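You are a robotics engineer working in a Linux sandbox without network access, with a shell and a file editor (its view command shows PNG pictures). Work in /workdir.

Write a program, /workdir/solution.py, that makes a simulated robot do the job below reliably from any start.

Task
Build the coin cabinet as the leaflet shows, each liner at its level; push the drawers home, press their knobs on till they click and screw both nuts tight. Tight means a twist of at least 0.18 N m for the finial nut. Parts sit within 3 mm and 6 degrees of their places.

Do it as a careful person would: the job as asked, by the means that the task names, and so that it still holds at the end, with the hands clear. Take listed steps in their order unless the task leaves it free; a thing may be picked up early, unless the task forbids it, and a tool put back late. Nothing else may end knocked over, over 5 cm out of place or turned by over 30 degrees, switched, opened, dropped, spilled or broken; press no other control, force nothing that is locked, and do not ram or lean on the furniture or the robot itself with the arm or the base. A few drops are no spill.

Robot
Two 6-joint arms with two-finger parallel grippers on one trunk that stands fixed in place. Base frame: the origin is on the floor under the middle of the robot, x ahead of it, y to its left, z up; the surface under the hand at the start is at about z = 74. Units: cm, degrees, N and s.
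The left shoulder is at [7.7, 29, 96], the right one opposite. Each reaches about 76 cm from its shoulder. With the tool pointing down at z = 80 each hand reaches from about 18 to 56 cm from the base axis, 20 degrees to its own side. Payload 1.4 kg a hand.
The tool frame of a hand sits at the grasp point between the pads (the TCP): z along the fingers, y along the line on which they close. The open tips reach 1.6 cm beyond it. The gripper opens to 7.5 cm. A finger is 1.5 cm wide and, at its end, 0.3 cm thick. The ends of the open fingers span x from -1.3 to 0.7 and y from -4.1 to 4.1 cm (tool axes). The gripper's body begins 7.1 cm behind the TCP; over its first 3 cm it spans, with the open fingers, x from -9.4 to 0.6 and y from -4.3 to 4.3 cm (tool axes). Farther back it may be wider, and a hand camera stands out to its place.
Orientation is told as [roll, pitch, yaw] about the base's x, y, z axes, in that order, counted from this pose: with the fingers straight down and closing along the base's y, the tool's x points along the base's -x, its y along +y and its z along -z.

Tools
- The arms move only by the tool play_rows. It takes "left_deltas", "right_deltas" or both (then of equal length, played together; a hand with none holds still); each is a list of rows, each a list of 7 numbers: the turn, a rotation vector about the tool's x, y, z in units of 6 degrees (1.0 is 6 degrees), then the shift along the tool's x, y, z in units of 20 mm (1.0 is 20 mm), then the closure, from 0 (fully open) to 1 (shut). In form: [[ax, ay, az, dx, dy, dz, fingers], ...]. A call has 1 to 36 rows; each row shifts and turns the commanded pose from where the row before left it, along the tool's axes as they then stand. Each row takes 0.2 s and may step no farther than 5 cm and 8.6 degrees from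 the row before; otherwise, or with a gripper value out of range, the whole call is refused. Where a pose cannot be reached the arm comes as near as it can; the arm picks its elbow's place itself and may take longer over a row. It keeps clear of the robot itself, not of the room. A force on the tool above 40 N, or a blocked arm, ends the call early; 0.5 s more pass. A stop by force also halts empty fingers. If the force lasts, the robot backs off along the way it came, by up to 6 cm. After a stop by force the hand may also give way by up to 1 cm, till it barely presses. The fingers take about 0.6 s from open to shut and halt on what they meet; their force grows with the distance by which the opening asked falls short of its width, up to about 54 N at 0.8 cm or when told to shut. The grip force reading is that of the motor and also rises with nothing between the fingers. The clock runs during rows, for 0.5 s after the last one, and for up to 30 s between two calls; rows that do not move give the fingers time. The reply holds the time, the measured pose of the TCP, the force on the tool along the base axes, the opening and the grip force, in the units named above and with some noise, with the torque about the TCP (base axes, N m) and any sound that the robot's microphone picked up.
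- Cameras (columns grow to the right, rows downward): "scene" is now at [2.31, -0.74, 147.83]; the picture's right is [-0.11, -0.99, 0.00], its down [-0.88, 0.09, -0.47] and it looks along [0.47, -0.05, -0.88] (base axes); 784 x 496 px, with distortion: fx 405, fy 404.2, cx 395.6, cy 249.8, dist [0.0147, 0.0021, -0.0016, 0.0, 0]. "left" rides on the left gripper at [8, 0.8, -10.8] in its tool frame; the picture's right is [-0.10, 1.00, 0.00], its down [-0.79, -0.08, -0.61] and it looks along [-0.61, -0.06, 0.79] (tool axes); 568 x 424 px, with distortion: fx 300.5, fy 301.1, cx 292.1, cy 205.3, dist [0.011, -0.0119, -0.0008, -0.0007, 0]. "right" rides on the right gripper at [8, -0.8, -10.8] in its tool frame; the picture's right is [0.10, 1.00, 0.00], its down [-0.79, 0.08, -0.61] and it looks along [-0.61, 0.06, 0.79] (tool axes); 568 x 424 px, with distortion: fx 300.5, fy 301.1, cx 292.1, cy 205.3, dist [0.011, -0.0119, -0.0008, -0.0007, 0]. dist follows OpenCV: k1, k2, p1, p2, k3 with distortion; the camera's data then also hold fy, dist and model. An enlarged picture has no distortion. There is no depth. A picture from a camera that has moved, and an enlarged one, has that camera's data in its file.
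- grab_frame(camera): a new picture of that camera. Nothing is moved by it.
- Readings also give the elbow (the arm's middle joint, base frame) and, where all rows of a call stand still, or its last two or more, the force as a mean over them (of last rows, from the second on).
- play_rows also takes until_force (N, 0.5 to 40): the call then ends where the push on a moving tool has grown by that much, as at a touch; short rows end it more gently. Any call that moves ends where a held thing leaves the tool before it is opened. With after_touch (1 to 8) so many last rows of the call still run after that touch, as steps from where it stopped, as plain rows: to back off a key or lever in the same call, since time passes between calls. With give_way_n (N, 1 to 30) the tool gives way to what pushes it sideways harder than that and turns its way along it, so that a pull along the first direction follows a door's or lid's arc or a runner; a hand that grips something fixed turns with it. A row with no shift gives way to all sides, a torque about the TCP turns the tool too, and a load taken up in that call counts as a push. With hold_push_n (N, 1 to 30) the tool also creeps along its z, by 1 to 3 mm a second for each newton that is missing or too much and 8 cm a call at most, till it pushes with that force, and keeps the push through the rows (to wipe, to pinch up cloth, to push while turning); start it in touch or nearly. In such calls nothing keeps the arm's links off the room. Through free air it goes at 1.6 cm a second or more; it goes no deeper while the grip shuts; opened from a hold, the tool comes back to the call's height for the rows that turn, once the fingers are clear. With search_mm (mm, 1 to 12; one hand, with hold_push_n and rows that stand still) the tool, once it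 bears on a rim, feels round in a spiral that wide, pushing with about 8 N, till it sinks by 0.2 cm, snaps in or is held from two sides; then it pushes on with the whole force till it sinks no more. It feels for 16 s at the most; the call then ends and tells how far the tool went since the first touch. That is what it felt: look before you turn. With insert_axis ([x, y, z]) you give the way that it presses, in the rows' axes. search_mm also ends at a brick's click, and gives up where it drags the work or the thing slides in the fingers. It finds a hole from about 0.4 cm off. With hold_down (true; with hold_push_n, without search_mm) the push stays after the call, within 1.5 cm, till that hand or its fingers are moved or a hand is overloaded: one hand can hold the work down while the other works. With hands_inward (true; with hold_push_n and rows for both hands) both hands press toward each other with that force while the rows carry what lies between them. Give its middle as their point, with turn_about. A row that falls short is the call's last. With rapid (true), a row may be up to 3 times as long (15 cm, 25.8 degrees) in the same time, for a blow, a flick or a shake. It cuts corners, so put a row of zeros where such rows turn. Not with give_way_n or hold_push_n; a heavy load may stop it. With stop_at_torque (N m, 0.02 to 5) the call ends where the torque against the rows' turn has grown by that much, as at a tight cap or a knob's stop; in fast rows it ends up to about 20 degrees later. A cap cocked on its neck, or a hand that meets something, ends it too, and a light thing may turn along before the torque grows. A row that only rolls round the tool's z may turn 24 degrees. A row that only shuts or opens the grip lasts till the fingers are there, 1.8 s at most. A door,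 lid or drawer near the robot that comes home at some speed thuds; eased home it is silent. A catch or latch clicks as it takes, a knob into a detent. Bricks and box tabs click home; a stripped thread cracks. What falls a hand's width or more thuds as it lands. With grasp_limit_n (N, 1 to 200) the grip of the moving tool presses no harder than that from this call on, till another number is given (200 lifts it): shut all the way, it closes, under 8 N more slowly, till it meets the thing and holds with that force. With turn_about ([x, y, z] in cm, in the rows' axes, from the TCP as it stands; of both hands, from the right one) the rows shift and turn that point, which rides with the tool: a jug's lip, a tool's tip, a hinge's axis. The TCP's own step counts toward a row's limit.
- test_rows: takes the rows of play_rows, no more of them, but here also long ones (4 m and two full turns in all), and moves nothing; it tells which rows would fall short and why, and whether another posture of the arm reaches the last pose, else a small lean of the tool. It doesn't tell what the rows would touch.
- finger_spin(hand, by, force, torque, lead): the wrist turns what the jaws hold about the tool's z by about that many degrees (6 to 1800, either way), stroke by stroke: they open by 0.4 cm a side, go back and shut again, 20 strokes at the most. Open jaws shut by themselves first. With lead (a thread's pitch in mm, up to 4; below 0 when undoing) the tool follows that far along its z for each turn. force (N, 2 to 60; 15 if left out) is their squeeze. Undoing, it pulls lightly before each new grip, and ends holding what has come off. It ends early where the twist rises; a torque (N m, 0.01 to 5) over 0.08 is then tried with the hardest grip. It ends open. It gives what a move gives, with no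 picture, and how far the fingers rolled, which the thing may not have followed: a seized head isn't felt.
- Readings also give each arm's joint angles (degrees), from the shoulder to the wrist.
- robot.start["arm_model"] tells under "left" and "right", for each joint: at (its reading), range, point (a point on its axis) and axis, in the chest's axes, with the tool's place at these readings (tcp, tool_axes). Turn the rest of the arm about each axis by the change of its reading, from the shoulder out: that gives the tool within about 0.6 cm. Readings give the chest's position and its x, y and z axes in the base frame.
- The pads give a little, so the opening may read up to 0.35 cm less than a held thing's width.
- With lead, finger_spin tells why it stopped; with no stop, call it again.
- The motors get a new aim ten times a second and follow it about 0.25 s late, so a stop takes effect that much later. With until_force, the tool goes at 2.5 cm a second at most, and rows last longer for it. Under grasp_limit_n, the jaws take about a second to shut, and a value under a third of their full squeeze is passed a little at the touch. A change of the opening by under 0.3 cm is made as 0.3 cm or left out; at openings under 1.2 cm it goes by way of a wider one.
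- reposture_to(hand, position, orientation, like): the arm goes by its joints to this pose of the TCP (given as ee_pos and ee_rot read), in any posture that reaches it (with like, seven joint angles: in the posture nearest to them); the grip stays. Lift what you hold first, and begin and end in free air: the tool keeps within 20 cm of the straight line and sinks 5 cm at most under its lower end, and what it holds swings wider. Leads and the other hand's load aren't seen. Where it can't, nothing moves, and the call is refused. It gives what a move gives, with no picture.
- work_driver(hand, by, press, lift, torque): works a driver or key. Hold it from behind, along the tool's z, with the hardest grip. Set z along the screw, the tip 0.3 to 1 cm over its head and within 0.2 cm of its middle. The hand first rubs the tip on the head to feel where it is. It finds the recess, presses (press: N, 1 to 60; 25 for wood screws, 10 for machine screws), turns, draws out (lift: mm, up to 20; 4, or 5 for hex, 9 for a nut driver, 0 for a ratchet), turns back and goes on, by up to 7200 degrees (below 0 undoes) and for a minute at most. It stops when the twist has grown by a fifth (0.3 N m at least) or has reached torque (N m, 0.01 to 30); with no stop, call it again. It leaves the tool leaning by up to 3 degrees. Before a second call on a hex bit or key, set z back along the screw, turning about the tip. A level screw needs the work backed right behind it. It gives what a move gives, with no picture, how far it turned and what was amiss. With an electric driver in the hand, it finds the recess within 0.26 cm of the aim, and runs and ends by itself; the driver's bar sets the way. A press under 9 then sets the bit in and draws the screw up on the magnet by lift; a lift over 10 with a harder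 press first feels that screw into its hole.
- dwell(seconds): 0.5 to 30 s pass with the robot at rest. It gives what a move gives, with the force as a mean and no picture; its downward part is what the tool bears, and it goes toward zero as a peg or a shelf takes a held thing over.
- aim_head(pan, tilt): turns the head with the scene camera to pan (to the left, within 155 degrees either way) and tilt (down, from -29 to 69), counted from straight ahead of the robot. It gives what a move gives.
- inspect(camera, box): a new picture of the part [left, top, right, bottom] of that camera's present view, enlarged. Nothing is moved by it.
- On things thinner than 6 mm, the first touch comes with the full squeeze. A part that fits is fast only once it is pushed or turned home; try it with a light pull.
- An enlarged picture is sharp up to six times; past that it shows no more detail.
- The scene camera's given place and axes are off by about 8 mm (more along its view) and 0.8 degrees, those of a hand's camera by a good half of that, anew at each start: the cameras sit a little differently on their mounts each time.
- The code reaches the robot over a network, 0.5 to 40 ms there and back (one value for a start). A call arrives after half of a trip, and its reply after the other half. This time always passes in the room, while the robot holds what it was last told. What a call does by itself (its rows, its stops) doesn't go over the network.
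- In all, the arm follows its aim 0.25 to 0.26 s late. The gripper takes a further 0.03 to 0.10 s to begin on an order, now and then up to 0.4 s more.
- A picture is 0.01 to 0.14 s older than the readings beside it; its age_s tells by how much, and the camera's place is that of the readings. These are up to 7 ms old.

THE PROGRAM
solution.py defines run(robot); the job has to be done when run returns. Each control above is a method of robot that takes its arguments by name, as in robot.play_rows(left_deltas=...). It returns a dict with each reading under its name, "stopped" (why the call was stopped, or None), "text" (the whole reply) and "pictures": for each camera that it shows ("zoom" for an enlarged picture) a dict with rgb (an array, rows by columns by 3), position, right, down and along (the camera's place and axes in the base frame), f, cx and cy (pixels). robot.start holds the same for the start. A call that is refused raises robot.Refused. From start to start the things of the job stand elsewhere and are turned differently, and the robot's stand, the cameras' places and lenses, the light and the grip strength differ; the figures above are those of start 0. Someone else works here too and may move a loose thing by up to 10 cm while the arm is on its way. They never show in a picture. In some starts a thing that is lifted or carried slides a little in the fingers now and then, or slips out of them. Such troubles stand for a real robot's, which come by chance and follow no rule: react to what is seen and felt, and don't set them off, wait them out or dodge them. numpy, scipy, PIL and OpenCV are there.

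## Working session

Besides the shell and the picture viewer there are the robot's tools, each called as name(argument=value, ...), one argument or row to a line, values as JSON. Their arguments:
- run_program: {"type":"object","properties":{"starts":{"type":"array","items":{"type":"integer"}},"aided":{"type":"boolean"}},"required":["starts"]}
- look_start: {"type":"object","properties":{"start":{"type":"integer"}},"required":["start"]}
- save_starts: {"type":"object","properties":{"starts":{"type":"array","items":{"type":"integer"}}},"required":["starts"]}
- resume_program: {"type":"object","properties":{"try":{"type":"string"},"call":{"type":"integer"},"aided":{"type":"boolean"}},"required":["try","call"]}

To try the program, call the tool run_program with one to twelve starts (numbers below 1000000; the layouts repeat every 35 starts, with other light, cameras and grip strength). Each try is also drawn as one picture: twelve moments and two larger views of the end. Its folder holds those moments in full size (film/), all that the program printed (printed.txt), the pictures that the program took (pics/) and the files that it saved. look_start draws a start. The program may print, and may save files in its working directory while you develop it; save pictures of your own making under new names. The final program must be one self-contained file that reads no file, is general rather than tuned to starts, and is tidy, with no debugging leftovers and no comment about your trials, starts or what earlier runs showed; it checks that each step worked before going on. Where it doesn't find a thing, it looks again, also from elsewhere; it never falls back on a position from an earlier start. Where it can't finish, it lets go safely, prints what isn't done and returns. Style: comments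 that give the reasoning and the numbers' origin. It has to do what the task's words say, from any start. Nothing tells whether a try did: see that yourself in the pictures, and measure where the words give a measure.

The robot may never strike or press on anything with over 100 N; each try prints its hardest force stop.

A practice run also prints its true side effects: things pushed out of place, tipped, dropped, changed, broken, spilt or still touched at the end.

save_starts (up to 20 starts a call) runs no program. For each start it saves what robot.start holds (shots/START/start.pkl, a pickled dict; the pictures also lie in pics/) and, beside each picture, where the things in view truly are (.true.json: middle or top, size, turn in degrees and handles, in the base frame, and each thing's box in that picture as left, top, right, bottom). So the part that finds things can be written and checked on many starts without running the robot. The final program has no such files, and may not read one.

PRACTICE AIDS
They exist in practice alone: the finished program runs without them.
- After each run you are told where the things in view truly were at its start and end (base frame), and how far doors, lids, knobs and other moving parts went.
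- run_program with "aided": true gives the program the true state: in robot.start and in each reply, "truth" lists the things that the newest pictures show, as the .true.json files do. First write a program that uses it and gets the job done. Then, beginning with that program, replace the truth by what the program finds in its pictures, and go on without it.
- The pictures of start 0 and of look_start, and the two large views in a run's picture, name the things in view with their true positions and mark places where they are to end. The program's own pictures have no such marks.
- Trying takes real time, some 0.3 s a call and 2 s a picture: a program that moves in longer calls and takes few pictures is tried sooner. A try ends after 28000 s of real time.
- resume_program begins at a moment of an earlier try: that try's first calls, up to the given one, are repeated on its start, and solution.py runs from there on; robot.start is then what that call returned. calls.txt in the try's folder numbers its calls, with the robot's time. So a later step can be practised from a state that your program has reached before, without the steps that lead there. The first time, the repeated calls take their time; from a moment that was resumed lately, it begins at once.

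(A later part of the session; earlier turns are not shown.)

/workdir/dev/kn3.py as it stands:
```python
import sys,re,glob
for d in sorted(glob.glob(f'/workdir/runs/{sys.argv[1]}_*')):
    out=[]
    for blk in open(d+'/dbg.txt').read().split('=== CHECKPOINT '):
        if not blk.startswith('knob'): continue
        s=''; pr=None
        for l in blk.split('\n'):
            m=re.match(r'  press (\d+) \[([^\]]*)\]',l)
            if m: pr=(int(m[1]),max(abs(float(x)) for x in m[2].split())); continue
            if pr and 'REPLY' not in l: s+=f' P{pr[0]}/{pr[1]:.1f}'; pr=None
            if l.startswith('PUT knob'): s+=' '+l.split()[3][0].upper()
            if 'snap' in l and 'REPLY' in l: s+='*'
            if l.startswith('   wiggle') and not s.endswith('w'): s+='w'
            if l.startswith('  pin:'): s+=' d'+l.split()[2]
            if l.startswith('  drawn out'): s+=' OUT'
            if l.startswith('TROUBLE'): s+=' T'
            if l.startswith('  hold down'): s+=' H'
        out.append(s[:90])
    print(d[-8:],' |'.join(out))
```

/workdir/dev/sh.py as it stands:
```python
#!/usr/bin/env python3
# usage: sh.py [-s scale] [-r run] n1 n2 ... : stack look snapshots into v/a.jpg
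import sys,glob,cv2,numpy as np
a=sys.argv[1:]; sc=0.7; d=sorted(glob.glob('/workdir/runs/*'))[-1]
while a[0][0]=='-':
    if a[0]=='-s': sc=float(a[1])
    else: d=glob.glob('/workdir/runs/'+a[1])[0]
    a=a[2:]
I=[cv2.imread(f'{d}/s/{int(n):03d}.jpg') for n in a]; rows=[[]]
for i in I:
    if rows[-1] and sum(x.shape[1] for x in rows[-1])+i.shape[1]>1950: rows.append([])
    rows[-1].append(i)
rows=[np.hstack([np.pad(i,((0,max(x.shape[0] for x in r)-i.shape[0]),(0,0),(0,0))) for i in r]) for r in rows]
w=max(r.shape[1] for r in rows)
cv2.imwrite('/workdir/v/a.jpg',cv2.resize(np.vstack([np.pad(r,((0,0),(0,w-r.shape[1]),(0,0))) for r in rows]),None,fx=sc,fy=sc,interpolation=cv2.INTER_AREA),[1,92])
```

```bash
cd /workdir; A=1 W=200 dev/l 051_start45 940 986 | cut -c1-175; n=$(sed -n 1005,1030p runs/051_start45/dbg.txt | grep -o "look #[0-9]*" | head -2 | tr -d 'lok #' | tr '\n' ' '); echo $n; python3 dev/sh.py -r 051_start45 -s 0.75 $n
```

```text
940    step 0.26 -> 9.29 astray 0.11 [-0. -0.09 0.02 0.07 -0.05 -0.07] lag [ 0.2 0.3 -0.3 0.4 0.1 0.5] F [-2.6 2.5 -1.2]
941    step 0.26 -> 9.05 astray 0.12 [-0. -0.11 0.02 -0.01 -0.05 -0.06] lag [ 0.2 0.3 -0.4 0.5 0.1 0.5] F [-2.9 2.3 -1.1]
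942    step 0.13 -> 8.92 astray 0.03 [-0. -0.02 -0.01 -0. -0.07 -0.06] lag [ 0.2 0.4 -0.5 0.6 0.1 0.4] F [-1.9 2.1 -0.4]
943    step 1.24 -> 7.71 astray 0.10 [-0. 0.05 0.06 0.08 -0.11 -0.03] lag [ 0.2 0.6 -0.6 0.6 0. 0.4] F [-3. 2.7 -0.8]
944    step 1.24 -> 6.50 astray 0.12 [-0. -0.06 0.06 0.14 -0.15 0.01] lag [ 0.3 0.6 -0.5 0.5 -0.1 0.6] F [-2.7 2.4 -0.7]
945    step 1.24 -> 5.27 astray 0.10 [ 0. 0.01 0.05 -0.09 -0.08 0.32] lag [ 0.2 0.7 -0.7 0.7 0.1 0.7] F [-2.8 2. -0.6]
946    step 1.24 -> 3.94 astray 0.01 [ 0. -0.01 0. -0. -0.03 0.05] lag [ 0.1 0.5 -0.4 0.6 0.1 0.5] F [-4.7 3.4 -0.8]
947    step 0.36 -> 3.62 astray 0.01 [ 0. -0.01 -0.01 0.01 -0.03 0.06] lag [ 0.2 0.5 -0.5 0.7 0.1 0.5] F [-2.8 3.2 -0.4]
948    step 0.27 -> 3.32 astray 0.07 [-0. 0. 0.06 0.03 -0.04 0.07] lag [ 0.1 0.5 -0.4 0.5 0.1 0.5] F [-2.9 2.3 -0.2]
949    step 0.25 -> 0.36 astray 0.08 [-0.04 0.06 -0. 0.04 -0.05 -0.03] lag [ 0.1 0.7 -0.6 0.5 0.1 0.4] F [ 0.1 -1.2 0.8]
950    step 0.25 -> 0.15 astray 0.07 [-0.04 0.06 0. 0.14 0.05 -0.02] lag [ 0.1 0.6 -0.3 0.2 0. 0.4] F [-1.7 0.7 2.9]
951    step 0.25 -> 0.10 astray 0.09 [-0.05 0.07 0. 0.14 0.05 -0.02] lag [ 0.1 0.8 -0.2 -0.1 0. 0.4] F [-1.5 -1.5 7.9]
952    step 0.25 -> 0.02 astray 0.08 [-0.03 0.07 -0. 0.24 0.05 -0.02] lag [ 0.1 0.9 0.1 -0.5 -0.1 0.4] F [-0.5 -2. 11.3]
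953  look #84 c980 True [0.8, 0.74, 0.83] left [-0.04 -0.02 0.19 0.01 -0.22 0.14] right [ 0.08 0.01 -0.02 -0.06 -0.11 -0.14] 
954       plinth [ 0.22 -0.03 0. 0.01 0. -0.28] 0.50/11 0.73/135 0.91/220 
955       left side [-0.04 0.05 0.07 -0.33 0.47 0.25] 0.00/0 0.69/31 0.00/0 
956       right side [-0.02 -0.02 0.01 0.22 -0.47 0.69] 0.91/254 0.88/154 0.00/0 
957       drawer 3 [-0.05 0.03 0.07 -0.88 0.41 -0.15] 0.91/269 0.72/59 1.00/74 | 84 82 97 77 83 86 69
958   fed in: off 0.55
959  look #85 c985 True [0.83, 0.75, 0.79] left [ 0.08 0.05 -0.05 0. -0. 0.04] right [-0.05 -0.02 0.01 0.08 -0.02 0.09] 
960       plinth [-0.13 -0.03 0.02 -0.19 0.01 0.2 ] 0.00/0 0.75/145 0.00/0 
961       left side [ 0.01 0.16 -0.09 -1.3 0.41 -7.19] 0.00/0 0.77/101 0.00/0 
962       right side [ 0.04 0.05 -0.02 0.41 -0.04 -0.32] 0.89/162 0.93/161 0.00/0 
963       drawer 3 [ 0.06 -0.02 -0.12 0.79 -0.04 0.12] 0.77/225 0.65/122 1.00/44 | 81 89 79 92 89 69
964   drawn out True 11.098378037726249
965  look #86 c988 True [0.82, 0.81, 0.81] left [-0.01 -0. -0. -0.07 0.11 -0.04] right [-0.01 -0. -0. 0.02 -0.04 0. ] 
966       plinth [ 0. -0.03 0. -0.01 0. -0. ] 0.00/0 0.71/137 0.00/0 
967       left side [-0.01 0.02 0.01 -0.15 0.02 -0.58] 0.00/0 0.77/102 0.00/0 
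968       right side [-0.02 0. 0.01 -0.12 0.04 0.01] 0.91/165 0.88/154 0.00/0 
969       drawer 3 [-0. -0.01 -0.01 0.08 0. -0.01] 0.74/219 0.68/128 1.00/43 | 84 90 73 84 92 70 67
970   line up: miss 0.76 [-0.6 -0.29 -0.38 0.9 -0.09 0.97]
971  look #87 c993 True [0.82, 0.81, 0.82] left [ 0.05 -0.03 0.02 -0.1 -0.05 -0.17] right [-0.04 -0.01 0.01 0.06 0.07 0.08] 
972       plinth [-0.05 0.1 0. -0.01 0. 0.13] 0.00/0 0.74/139 0.00/0 
973       left side [ 0.03 0.03 0.03 -0.26 0.08 -0.66] 0.00/0 0.80/91 0.00/0 
974       right side [ 0.05 0. 0.01 -0.12 0.26 -0.62] 0.93/185 0.88/156 0.00/0 
975       drawer 3 [-0.01 0. 0.04 0.04 -0.41 0. ] 0.75/267 0.73/141 1.00/48 | 76 93 89 67 74 70 64
976   line up: miss 0.31 [ 0.09 -0.27 -0.03 -0.45 -0.16 -0.17]
977    step 0.39 -> 10.07 astray 0.11 [-0. 0.02 0.1 -0.26 0.14 -0.15] lag [-0. 0.4 -0.2 0.2 0.1 -0. ] F [-3.4 2.8 -0.5]
978    step 0.22 -> 9.95 astray 0.17 [-0. -0.11 -0.07 -0.05 0.24 -0.13] lag [ 0.2 0.2 -0.2 0.2 0.2 0.1] F [-3.3 2.8 -0.5]
979    step 0.20 -> 9.83 astray 0.14 [-0. 0.06 -0.06 -0.15 0.13 0.16] lag [ 0. 0.4 -0.5 0.4 0.4 0.2] F [ 2.7 -1.7 -1.2]
980    step 0.02 -> 9.83 astray 0.13 [-0. 0.05 -0.06 -0.15 0.14 0.16] lag [-0.1 0.4 -0.6 0.5 0.5 0.2] F [-0.4 0.4 -1.5]
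981    step 0.02 -> 9.80 astray 0.03 [-0. -0.01 0.01 0.15 0.03 -0.02] lag [ 0. 0.3 -0.4 0.3 0.3 0.2] F [-2.8 2.8 -1.5]
982    step 0.26 -> 9.67 astray 0.11 [-0. 0.05 0.1 0.26 0.22 0.09] lag [ 0.1 0.4 -0.4 -0.1 0.3 0.4] F [-3.6 3.3 0.7]
983    step 0.26 -> 9.65 astray 0.13 [-0. 0.09 0.1 0.48 0.61 0.21] lag [ 0.2 0.3 -0.3 -0.7 0.4 0.6] F [-4.3 1.8 -0.1]
984    step 0.26 -> 9.62 astray 0.24 [-0. 0.11 0.06 0.19 0.82 0.59] lag [ 0.1 0.4 -0.4 -0.8 0.8 1. ] F [-4. 2.6 0.2]
985    step 0.26 -> 9.58 astray 0.29 [-0. 0.13 0.08 0.1 1.02 0.69] lag [ 0.1 0.5 -0.5 -1.2 1.1 1.2] F [-2.3 -1.1 -0.6]
986    wiggle 0.60: 9.64 [-0. -0.05 -0.06 0.06 -0.25 0.19] lag [ 0.1 0.4 -0.5 -0.9 0.7 1.1] F [-3.3 3.5 -0.6]
88 89
```

View /workdir/v/a.jpg

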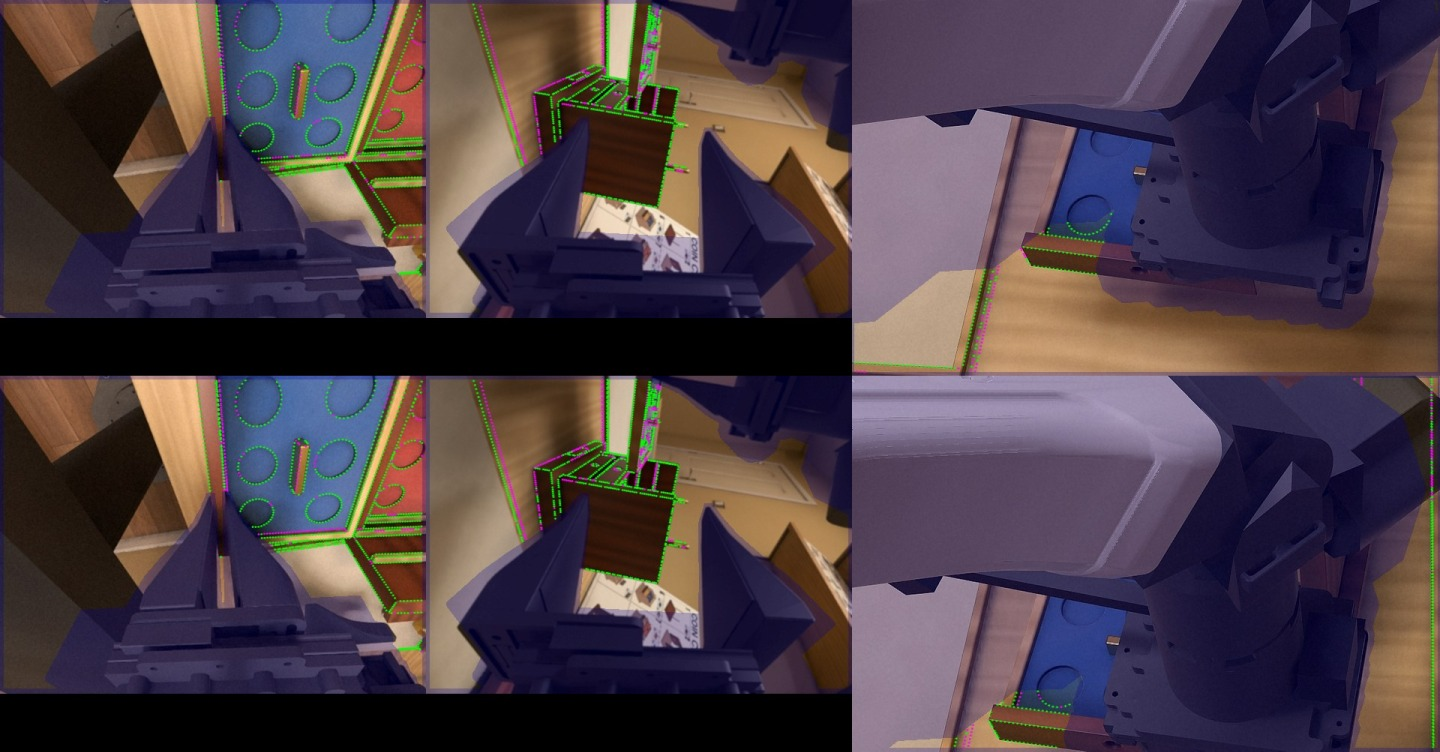

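```bash
cd /workdir; W=170 dev/l 051_start53 1125 1375 | grep -v "spot \|wiggle\|  step\|brass" | cut -c1-150; python3 dev/kn3.py 051 | cut -c1-160 | tail -50
```

```text
1125   press 6 [ 0.12 -0. -0.24] [-6.8 1.7 3.5] 
1126   press 8 [ 0.05 0.01 -0.27] [-7. 1.4 0.4] 
1127   press 10 [ 0.02 0.06 -0.27] [-8.2 3.9 2.5] 
1128   press 12 [ 0.03 0.05 -0.3 ] [-8.6 4.1 0. ] 
1129   press 14 [ 0.06 0.06 -0.32] [-10. 2.9 0.6] 
1130   press 16 [ 0.07 0.1 -0.35] [-12.9 2.8 0.6] 
1131   press 18 [ 0.07 0.06 -0.36] [-12. 4.6 2.4] 
1132   press 20 [ 0.09 0.09 -0.38] [-13.2 3.8 1.4] 
1133   press 22 [ 0.11 0.1 -0.41] [-13.1 1.4 0.7] 
1134   press 24 [ 0.11 0.12 -0.45] [-14. -0.3 3.7] 
1135   press 26 [ 0.12 0.12 -0.49] [-18.1 2.8 3. ] 
1136   held down [-0.14 0.02 -1.15 -0. -0. -0. ] [-1.7 -2.7 17.8]
1138  look #113 c1142 True [0.69, 0.74, 0.72] left [ 0.01 0.06 -0.07 -0.05 0.23 0.27] right [-0.11 0.07 -0.03 -0.19 -0.07 0.14] 
1142   drawn out True 2.2001740520838844
1143  look #114 c1147 True [0.73, 0.79, 0.66] left [-0.02 -0. 0. 0.03 0.06 -0.08] right [ 0.02 0.02 0.03 -0.06 -0.02 -0.07] 
1147   line up: miss 1.10 [-0.92 0.38 -0.25 -1.7 0.32 -4.54]
1148  look #115 c1154 True [0.67, 0.81, 0.81] left [-0.01 -0.07 0.03 -0.03 -0.02 -0.03] right [-0.01 0.01 -0.03 -0.24 0.14 -0.11] 
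1152   line up: miss 0.31 [-0.28 0.1 0.05 0.05 1. 0.16]
1181  look #116 c1194 True [0.66, 0.87, 0.83] left [-0.04 -0.08 -0.08 -0.11 0.35 -0.15] right [ 0.01 0.01 -0.03 -0.1 -0.11 -0.03] 
1185   drawn out True 1.5446897010551766
1186  look #117 c1199 True [0.7, 0.85, 0.85] left [ 0.01 -0.02 0.03 -0.02 0.04 0.01] right [-0. 0.01 0.02 -0.02 0.01 -0.05] 
1190   line up: miss 0.58 [-0.19 -0.03 -0.55 0.04 -1.23 -1.14]
1191  look #118 c1207 True [0.67, 0.84, 0.65] left [-0.01 -0.1 -0.04 0.06 0.02 -0.28] right [ 0.03 0.04 0.03 -0.01 -0.08 -0.04] 
1195   line up: miss 0.24 [ 0.05 -0.21 -0.05 0.21 1.51 -0.12]
1207  look #119 c1226 True [0.86, 0.88, 0.88] left [-0.05 -0.08 -0.02 -0.08 0.02 -0.21] right [ 0.02 0. -0.01 -0.02 0.02 -0.01] 
1211   pin: depth 0.23 astray 0.13 drawer out 0.16
1212   press 2 [ 0.01 0.02 -0. ] [-4.7 3. 0.6] 
1213   press 4 [ 0. 0.02 -0.02] [-6.4 1.9 1.4] 
1214   press 6 [-0.04 0.08 -0.05] [-6.6 -1.2 3.1] 
1215   press 8 [-0.02 0.08 -0.07] [-8.4 4.1 1.7] 
1216   press 10 [ 0.07 0.07 -0.11] [-7.5 0.9 0.6] 
1217   press 12 [ 0.08 0.04 -0.11] [-7.8 2.7 -0.7] 
1218   press 14 [ 0.08 0.04 -0.15] [-10.6 4.3 0.7] 
1219   press 16 [ 0.16 0.01 -0.34] [-11.6 4.4 -1.5] 
1220   press 18 [ 0.16 -0.17 -0.51] [-7.1 0.7 0.4] 
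1221   press 20 [ 0.31 -0.28 -0.81] [-8.6 0.9 -1. ] 
1222   press 22 [ 0.25 -0.14 -1.01] [-7.5 -0.2 1. ] 
1223 GRIP right -0.6026753891193787 [ 2. -0.62 13.18] z [ 0. 0.71 -0.71] x [-0. -0.71 -0.71]
1225  look #120 c1242 True [0.76, 0.57, 0.76] right [ 0.06 -0.09 -0.05 0.08 -0.2 0.53] 
1227   hold down [-0.13 -0.13 -1.18 -0.01 0.01 -0. ] [-3.5 -4.8 16.5]
1228   press 2 [ 0.23 -0.09 -0.21] [-1.8 3. -0.8] 
1229   press 4 [ 0.2 0.01 -0.25] [-3.1 0.8 1.4] 
1230   press 6 [ 0.13 0.04 -0.28] [-1. -0.1 3.6] 
1231   press 8 [ 0.17 0.07 -0.35] [-4.3 -0.9 0.8] 
1232   press 10 [ 0.17 0.12 -0.37] [-8. -2.4 2.3] 
1233   press 12 [ 0.15 0.1 -0.39] [-10.9 2.9 4.4] 
1234   press 14 [ 0.19 0.13 -0.43] [-11.9 0.5 6.1] 
1235   press 16 [ 0.17 0.14 -0.44] [-15.6 3. 7.2] 
1236   press 18 [ 0.17 0.15 -0.46] [-14.3 -1.6 9.4] 
1237   press 20 [ 0.19 0.09 -0.47] [-14.2 -1.4 9. ] 
1238   press 22 [ 0.18 0.1 -0.49] [-18.5 2.6 8.8] 
1239   press 24 [ 0.17 0.09 -0.52] [-21.4 2.5 8.1] 
1240   press 26 [ 0.17 0.1 -0.53] [-18.9 2.2 11.7] 
1241   held down [-0.08 -0.13 -1.17 -0.01 0. -0.01] [-1.4 -3.5 18.2]
1243  look #121 c1269 True [0.8, 0.84, 0.83] left [ 0.04 0.12 -0.07 0.08 -0.09 0.28] right [-0.13 0.04 0.12 -0.23 -0.07 0.1 ] 
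1247   drawn out True 1.8701970719242773
1248  look #122 c1274 True [0.85, 0.86, 0.85] left [ 0.01 0. -0. -0.02 -0.01 0.03] right [ 0.01 -0.01 0.01 0.08 -0.14 0.02] 
1252   line up: miss 0.75 [-0.63 -0. -0.33 -0.16 -3.9 -1.83]
1253  look #123 c1281 True [0.83, 0.83, 0.62] left [-0.02 -0.11 0.06 -0.03 0.07 -0.2 ] right [ 0.04 0.02 0.01 -0.03 -0.08 -0.05] 
1257   line up: miss 0.46 [-0.36 -0.21 0.1 0.64 1.07 2.13]
1258  look #124 c1288 True [0.69, 0.84, 0.83] left [-0.06 -0. -0.07 0. 0.01 0.09] right [ 0.01 0.01 0.02 -0.01 0.07 -0.06] 
1262   line up: miss 0.12 [ 0. -0.08 -0.09 0.23 0.11 0.63]
1289  look #125 c1324 True [0.78, 0.74, 0.85] left [-0. 0.08 -0.08 0.05 -0. 0.29] right [-0.02 0.01 0.02 -0. 0.04 0. ] 
1293   drawn out True 1.8959657064124933
1294 TROUBLE knob 3 the knob 3 does not go in 
1306 choose {}
1307 PUT knob 3 left [31.65 28.62 75.7 ] 0
1309  look #126 c1346 True [0.86, 0.83, 0.85] left [ 0.04 0.11 -0.08 0.26 0.07 0.21] 
1311   line up: miss 0.64 [-0.39 0.12 0.4 1.93 1.17 -0.25]
1319  look #127 c1360 False [0.54, 0.62, 0.53] left [ 0.05 0.15 -0.04 0.27 -0.03 0.22] 
1321  look #128 c1360 True [0.61, 0.71, 0.5] left [ 0.06 0.14 -0.05 0.21 -0.03 0.34] 
1323  placed knob 3 True off 0.84 [ 0.16 -0.25 -0.78 -2.18 -0.02 -0.11]
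1324 TAKE knob 3 left score -0.9 tcp [0.96 0. 2.26] z [-0.64 0. -0.77] x [-0.77 0. 0.64] to (array([40.69, 13.4 , 82.76]), 57)
1326  look #129 c1365 False [0.71, 0.76, 0.8] left [ 0.05 0.07 -0.03 0.11 -0.06 0.16] 
1328  look #130 c1365 True [0.84, 0.85, 0.85] left [ 0.06 0.08 -0.02 0.19 -0.09 0.04] | 89 75 80 97 96 82
1367 TROUBLE knob 3 the knob 3 is not where or as it was 
_start42  R d0.09* P4/0.2 | R d0.03* P6/0.2 | R L d0.54w d0.09* P6/0.2 | R L d0.03* P6/0.2
_start43  R d0.08* P4/0.2 | R d0.09* P2/0.1 | Rw d0.08* P2/0.1 | R Lw d0.12* P4/0.1
_start44  R d0.00* P6/0.2 | R d-0.09* P8/0.3 | R d0.15* P12/0.8 | R d0.05* P8/0.3
_start45  Rw d0.06* P6/0.3 | Rw d0.15* P8/0.6 | R* | R L d0.16* P8/0.2
_start46  R d0.09* P4/0.2 | R d-0.43* P6/0.3 | R R d0.49w d-0.07* P4/0.2 | Rw d0.03* P4/0.2
_start47  R d0.08* P8/0.2 | R d0.09* P4/0.2 | R d0.09* P4/0.2 | R L d0.10* P4/0.1
_start48  R d0.05* P4/0.2 | R d0.05* P6/0.2 | R* | R R d0.13* P2/0.1
_start49  R d0.11* P6/0.2 | R L d-0.04* P18/0.9 | R T T R d0.12* P8/0.3 | T R d0.22* P10/0.4
_start50  R d0.12* P6/0.2 | R d0.04* P4/0.5 | R d0.16* P10/0.3 | R L d0.09* P6/0.2
_start51  R d0.14* P8/0.5 | T R R d0.52w d0.04* P2/0.2 | T R L d0.06* P2/0.1 | T T T T T R Lw*
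_start52  R d0.02* P6/0.2 | R d0.06* P2/0.3 | Rw d-0.01* P2/0.1 | R Lw d0.11* P2/0.1
_start53  T R d0.06* P8/0.4 | R d0.04* P8/0.4 | R L d-0.04 P22/1.2 H P26/0.5 OUTw OUT d0.23 P22/1.0 H P26/0.5 OUTw OUT T L T L R d0.31* P | R L d0.10* P2/0.1
```

```bash
cd /workdir; A=1 W=170 dev/l 051_start53 1060 1112 | grep -v "spot \|wiggle\|  step\|brass" | cut -c1-150; python3 dev/sh.py -r 051_start53 -s 0.55 111 119
```

```text
1061  look #105 c1050 True [0.85, 0.84, 0.85] right [-0.1 0.02 -0.07 0.12 0.09 0.4 ] 
1062       knob 3 [-0.16 -0.08 0.02 0.22 0. 0.3 ] 0.84/38 0.96/149 0.67/10 | 79 85 100 75 85 70 87
1063  placed knob 3 True off 0.26 [-0.16 -0.2 -0.01 0.28 0.24 0.21]
1064 TAKE knob 3 left score -1.1 tcp [1.02 0. 2.12] z [-0.71 0. -0.71] x [-0.71 0. 0.71] to (array([38.88, 14.19, 82.75]), -101)
1065 travel right 2 legs to [ 24.55 -33.76 111.33] [-10. -30. 95. 80. 0. 0.] lag [-0.57 0.2 -0.05 -0.15 0.45 -0.22]
1066 travel left 1 legs to [27.05 16.8 77.77] [-11. 10. 153. 4. -44. 73.] lag [-0.05 0.07 -0.35 -0.01 -0.47 -0.16]
1067  look #106 c1056 True [0.82, 0.63, 0.82] left [ 0.04 0.05 -0.05 0.16 0.04 0.15] 
1068       knob 3 [-0.27 -0.28 0. 0.32 -0.01 -1.3 ] 0.71/24 0.92/100 0.76/56 | 81 77 82 92 64 81
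1069  at grip, miss [ 0.03 -0.06 -0.02 -0.28 -0.05 -0.18] opening 3.60
1070  closed 1.63
1071 PUT knob 3 left [38.68 14.14 82.75] 0
1072 travel left 2 legs to [34.6 14.47 83.57] [-49. 10. 141. -3. 44. -15.] lag [ 0.06 0.55 -0.46 -0.19 0.45 -0.42]
1073  watch right from [ -6.4 -26.4 13.41] sine 0.76 [(0.32), (0.3), (0.34)]
1074 travel right 1 legs to [38.28 -0.49 90.44] [25. 36. 93. 29. 59. 15.] lag [ 0.14 0.06 -0.66 0.28 0.43 -0.14]
1075  look #107 c1070 True [0.63, 0.7, 0.61] left [-0.04 -0.1 -0.14 -0.13 0.26 -0.19] right [ 0.09 0.02 0.02 -0.16 0.11 -0.32] 
1076       plinth [ 0.15 0.07 0. 0.01 -0. 0.18] 0.86/251 0.00/0 0.90/207 0.50/3 0.67/48 
1077       drawer 3 [ 0.24 0.01 -0.02 0.14 0.04 2.03] 0.93/99 0.78/78 0.79/23 0.65/53 0.00/0 
1078       knob 3 [-0.69 -0.08 0.87 0.05 -5.4 0.05] 0.89/17 0.91/62 0.35/7 0.29/28 0.00/0 | 95 79 88 81 53 82 88 87 83 91
1079  look #108 c1070 True [0.76, 0.76, 0.76] left [-0.01 0.01 0. 0.02 -0.03 0. ] right [ 0.01 -0.01 -0.01 0.03 -0.06 0.05] 
1080       plinth [ 0.02 0. 0. 0. -0.01 -0.03] 0.85/251 0.00/0 0.93/210 0.50/3 0.65/47 
1081       drawer 3 [ 0.07 0.09 -0.03 -0.12 -0.15 -2.13] 0.79/83 0.67/70 0.82/14 0.98/52 0.83/5 
1082       knob 3 [ 0.04 0. -0.06 -0.01 0.34 -0.01] 0.70/14 0.97/59 0.33/3 0.20/10 0.00/0 | 90 95 80 80 50 86 87 85 82 91 89
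1083   line up: miss 1.30 [-1.26 -0.01 -0.14 0.12 1.23 -0.64]
1084  look #109 c1077 True [0.71, 0.78, 0.62] left [-0.02 -0.11 -0.04 -0.04 0.08 -0.25] right [ 0.01 0.03 -0.02 -0.15 0.01 -0.04] 
1085       plinth [ 0.07 0.03 0. 0.02 0.01 -0. ] 0.80/218 0.00/0 0.94/213 0.33/2 0.64/45 
1086       drawer 3 [-0.43 -0.05 0.07 -0.16 0.14 -0.87] 0.89/102 0.91/94 0.68/38 0.68/102 0.00/0 
1087       knob 3 [0.02 0. 0.01 0.08 1.84 0.08] 0.95/19 0.92/54 0.62/8 0.56/35 0.00/0 | 100 81 69 85 52 84 87 92
1088   line up: miss 0.48 [ 0.34 -0.25 -0.16 0.01 1.26 1.74]
1089  look #110 c1084 True [0.73, 0.81, 0.67] left [ 0.02 0.05 -0.02 0.02 -0.01 0.07] right [-0.04 -0.01 -0. -0.09 0.09 0.02] 
1090       plinth [-0.05 -0.07 0. -0. -0.01 -0.05] 0.81/223 0.00/0 1.00/226 0.50/3 0.71/61 
1091       drawer 3 [-0.15 0.12 0.03 -0.27 0.21 -1.49] 0.99/116 0.92/99 0.86/49 0.95/144 1.00/16 
1092       knob 3 [-0. -0.01 0.01 -0.17 0.07 -0.16] 1.00/19 0.89/55 0.46/6 0.44/29 0.00/0 | 100 88 69 82 54 85 75 94
1093   line up: miss 0.31 [ 0.26 -0.04 0.01 0.68 0.05 2.09]
1102  look #111 c1099 True [0.8, 0.84, 0.74] left [-0.03 -0.14 0. -0.01 0.18 -0.5 ] right [ 0.02 0.03 0.01 -0.05 0.06 -0.07] 
1103       plinth [ 0.04 -0.02 0. -0.01 -0.04 -0.06] 0.77/185 0.00/0 0.97/221 0.85/28 0.58/51 
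1104       drawer 3 [ 0.19 -0.08 -0.03 0.12 0. 0.85] 0.90/115 0.91/117 0.74/29 0.74/76 0.00/0 
1105       knob 3 [-0.01 -0.05 0.03 0.01 1.16 0.01] 0.80/16 0.90/54 0.67/2 0.92/12 0.00/0 | 100 91 58 85 41 85 72 82 84 94
1106   pin: depth -0.04 astray 0.15 drawer out 0.09
1107   press 2 [-0.05 -0.03 -0.08] [-3.3 1.1 2.5] 
1108   press 4 [ 0.03 -0.02 -0.09] [-3.1 1.2 -1.8] 
1109   press 6 [ 0.03 0.02 -0.11] [-4.3 0.9 -0.3] 
1110   press 8 [ 0.07 -0. -0.13] [-2.6 -1.7 0. ] 
1111   press 10 [ 0.05 0. -0.19] [-5.1 0.9 0.6] 
1112   press 12 [ 0.06 0.03 -0.21] [-6.7 0.2 3.3] 
```

View /workdir/v/a.jpg

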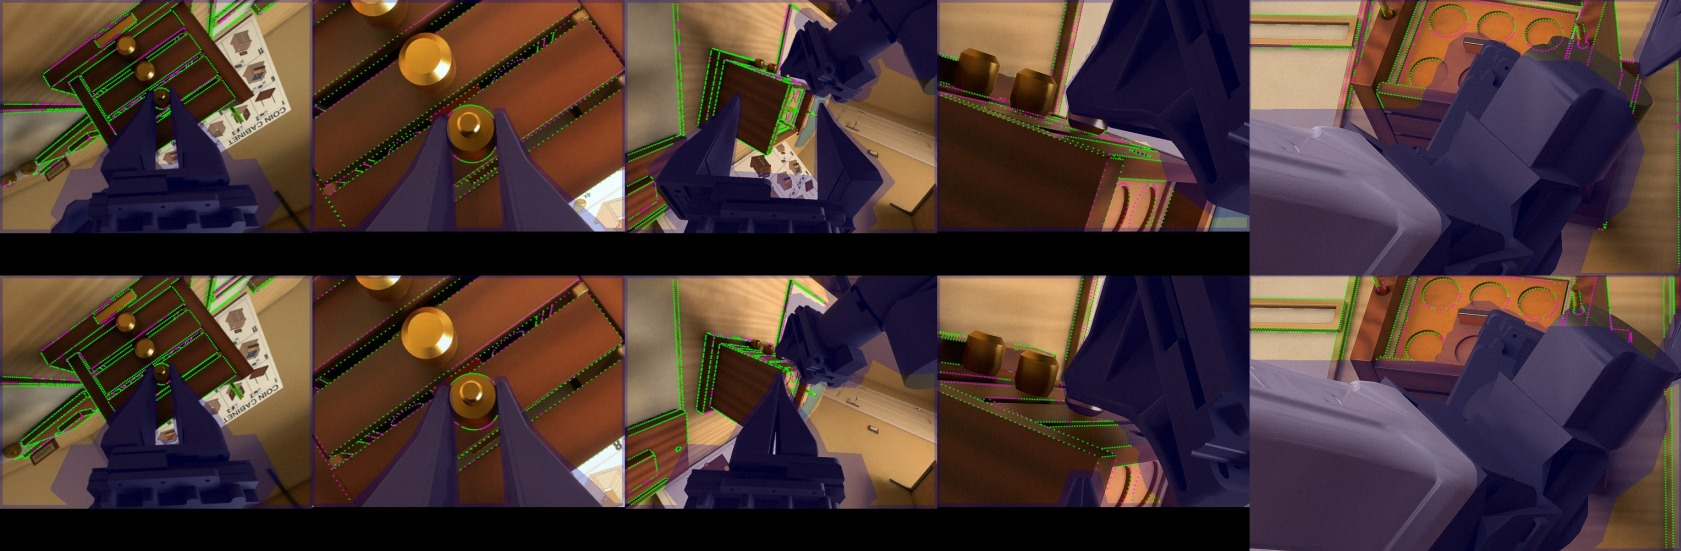

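```bash
cd /workdir; A=1 W=170 dev/l 051_start53 1030 1062 | grep -v "wiggle\|  step\|travel" | cut -c1-150; python3 dev/sh.py -r 051_start53 -s 0.7 102 105 106
```

```text
1030    spot knob 3 [ 27.15 -32.39 75.19] -33 0.45 127 False
1031    spot knob 3 [ 27.08 -32.43 74.91] 142 0.41 103 False
1032    spot knob 3 [ 27.61 -31.57 74.91] 9 0.29 63 False
1033    spot knob 3 [ 27.41 -32.45 75.12] -174 0.48 129 False
1034    spot knob 3 [ 27.19 -32.05 75.04] -135 0.57 137 False
1035    spot knob 3 [ 26.9 -31.93 75.09] -126 0.65 157 False
1036    spot knob 3 [ 26.6 -31.51 75.87] -88 0.82 222 False
1037    spot knob 3 [ 26.51 -31.79 75.38] -72 0.69 164 False
1038    spot knob 3 [ 26.29 -32.1 75.18] -29 0.56 133 False
1039    spot knob 3 [ 25.89 -32.31 75.51] 1 0.59 155 False
1040    spot knob 3 [ 26.32 -31.94 76.17] 43 0.48 140 False
1041    spot knob 3 [ 26.74 -32.44 75.31] 66 0.62 126 False
1042    spot knob 3 [ 26.68 -32.7 75.3 ] 95 0.55 125 False
1043    spot knob 3 [ 26.87 -32.33 75.71] 124 0.5 121 False
1044    spot knob 3 [ 27.32 -32.49 75.92] 150 0.38 101 False
1045    spot knob 3 [ 26.61 -31.91 75.93] 179 0.66 162 False
1046  at grip, miss [ 0.08 0.02 -0. -0.11 -0.23 0. ] opening 3.60
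1047  closed 1.63
1048 PUT knob 3 right [27.47 12.53 74.9 ] 0
1050  look #104 c1035 True [0.82, 0.84, 0.8] right [-0.01 0.04 -0.03 0.21 0.28 -0.2 ] 
1051       knob 3 [-0.12 -0.02 0.16 -0.18 -3.08 -0.19] 0.76/26 0.89/90 0.00/0 | 78 81 68 100 76 89 96
1052   line up: miss 0.31 [-0.17 -0.04 0.17 2.62 0.79 -0.73]
1061  look #105 c1050 True [0.85, 0.84, 0.85] right [-0.1 0.02 -0.07 0.12 0.09 0.4 ] 
1062       knob 3 [-0.16 -0.08 0.02 0.22 0. 0.3 ] 0.84/38 0.96/149 0.67/10 | 79 85 100 75 85 70 87
```

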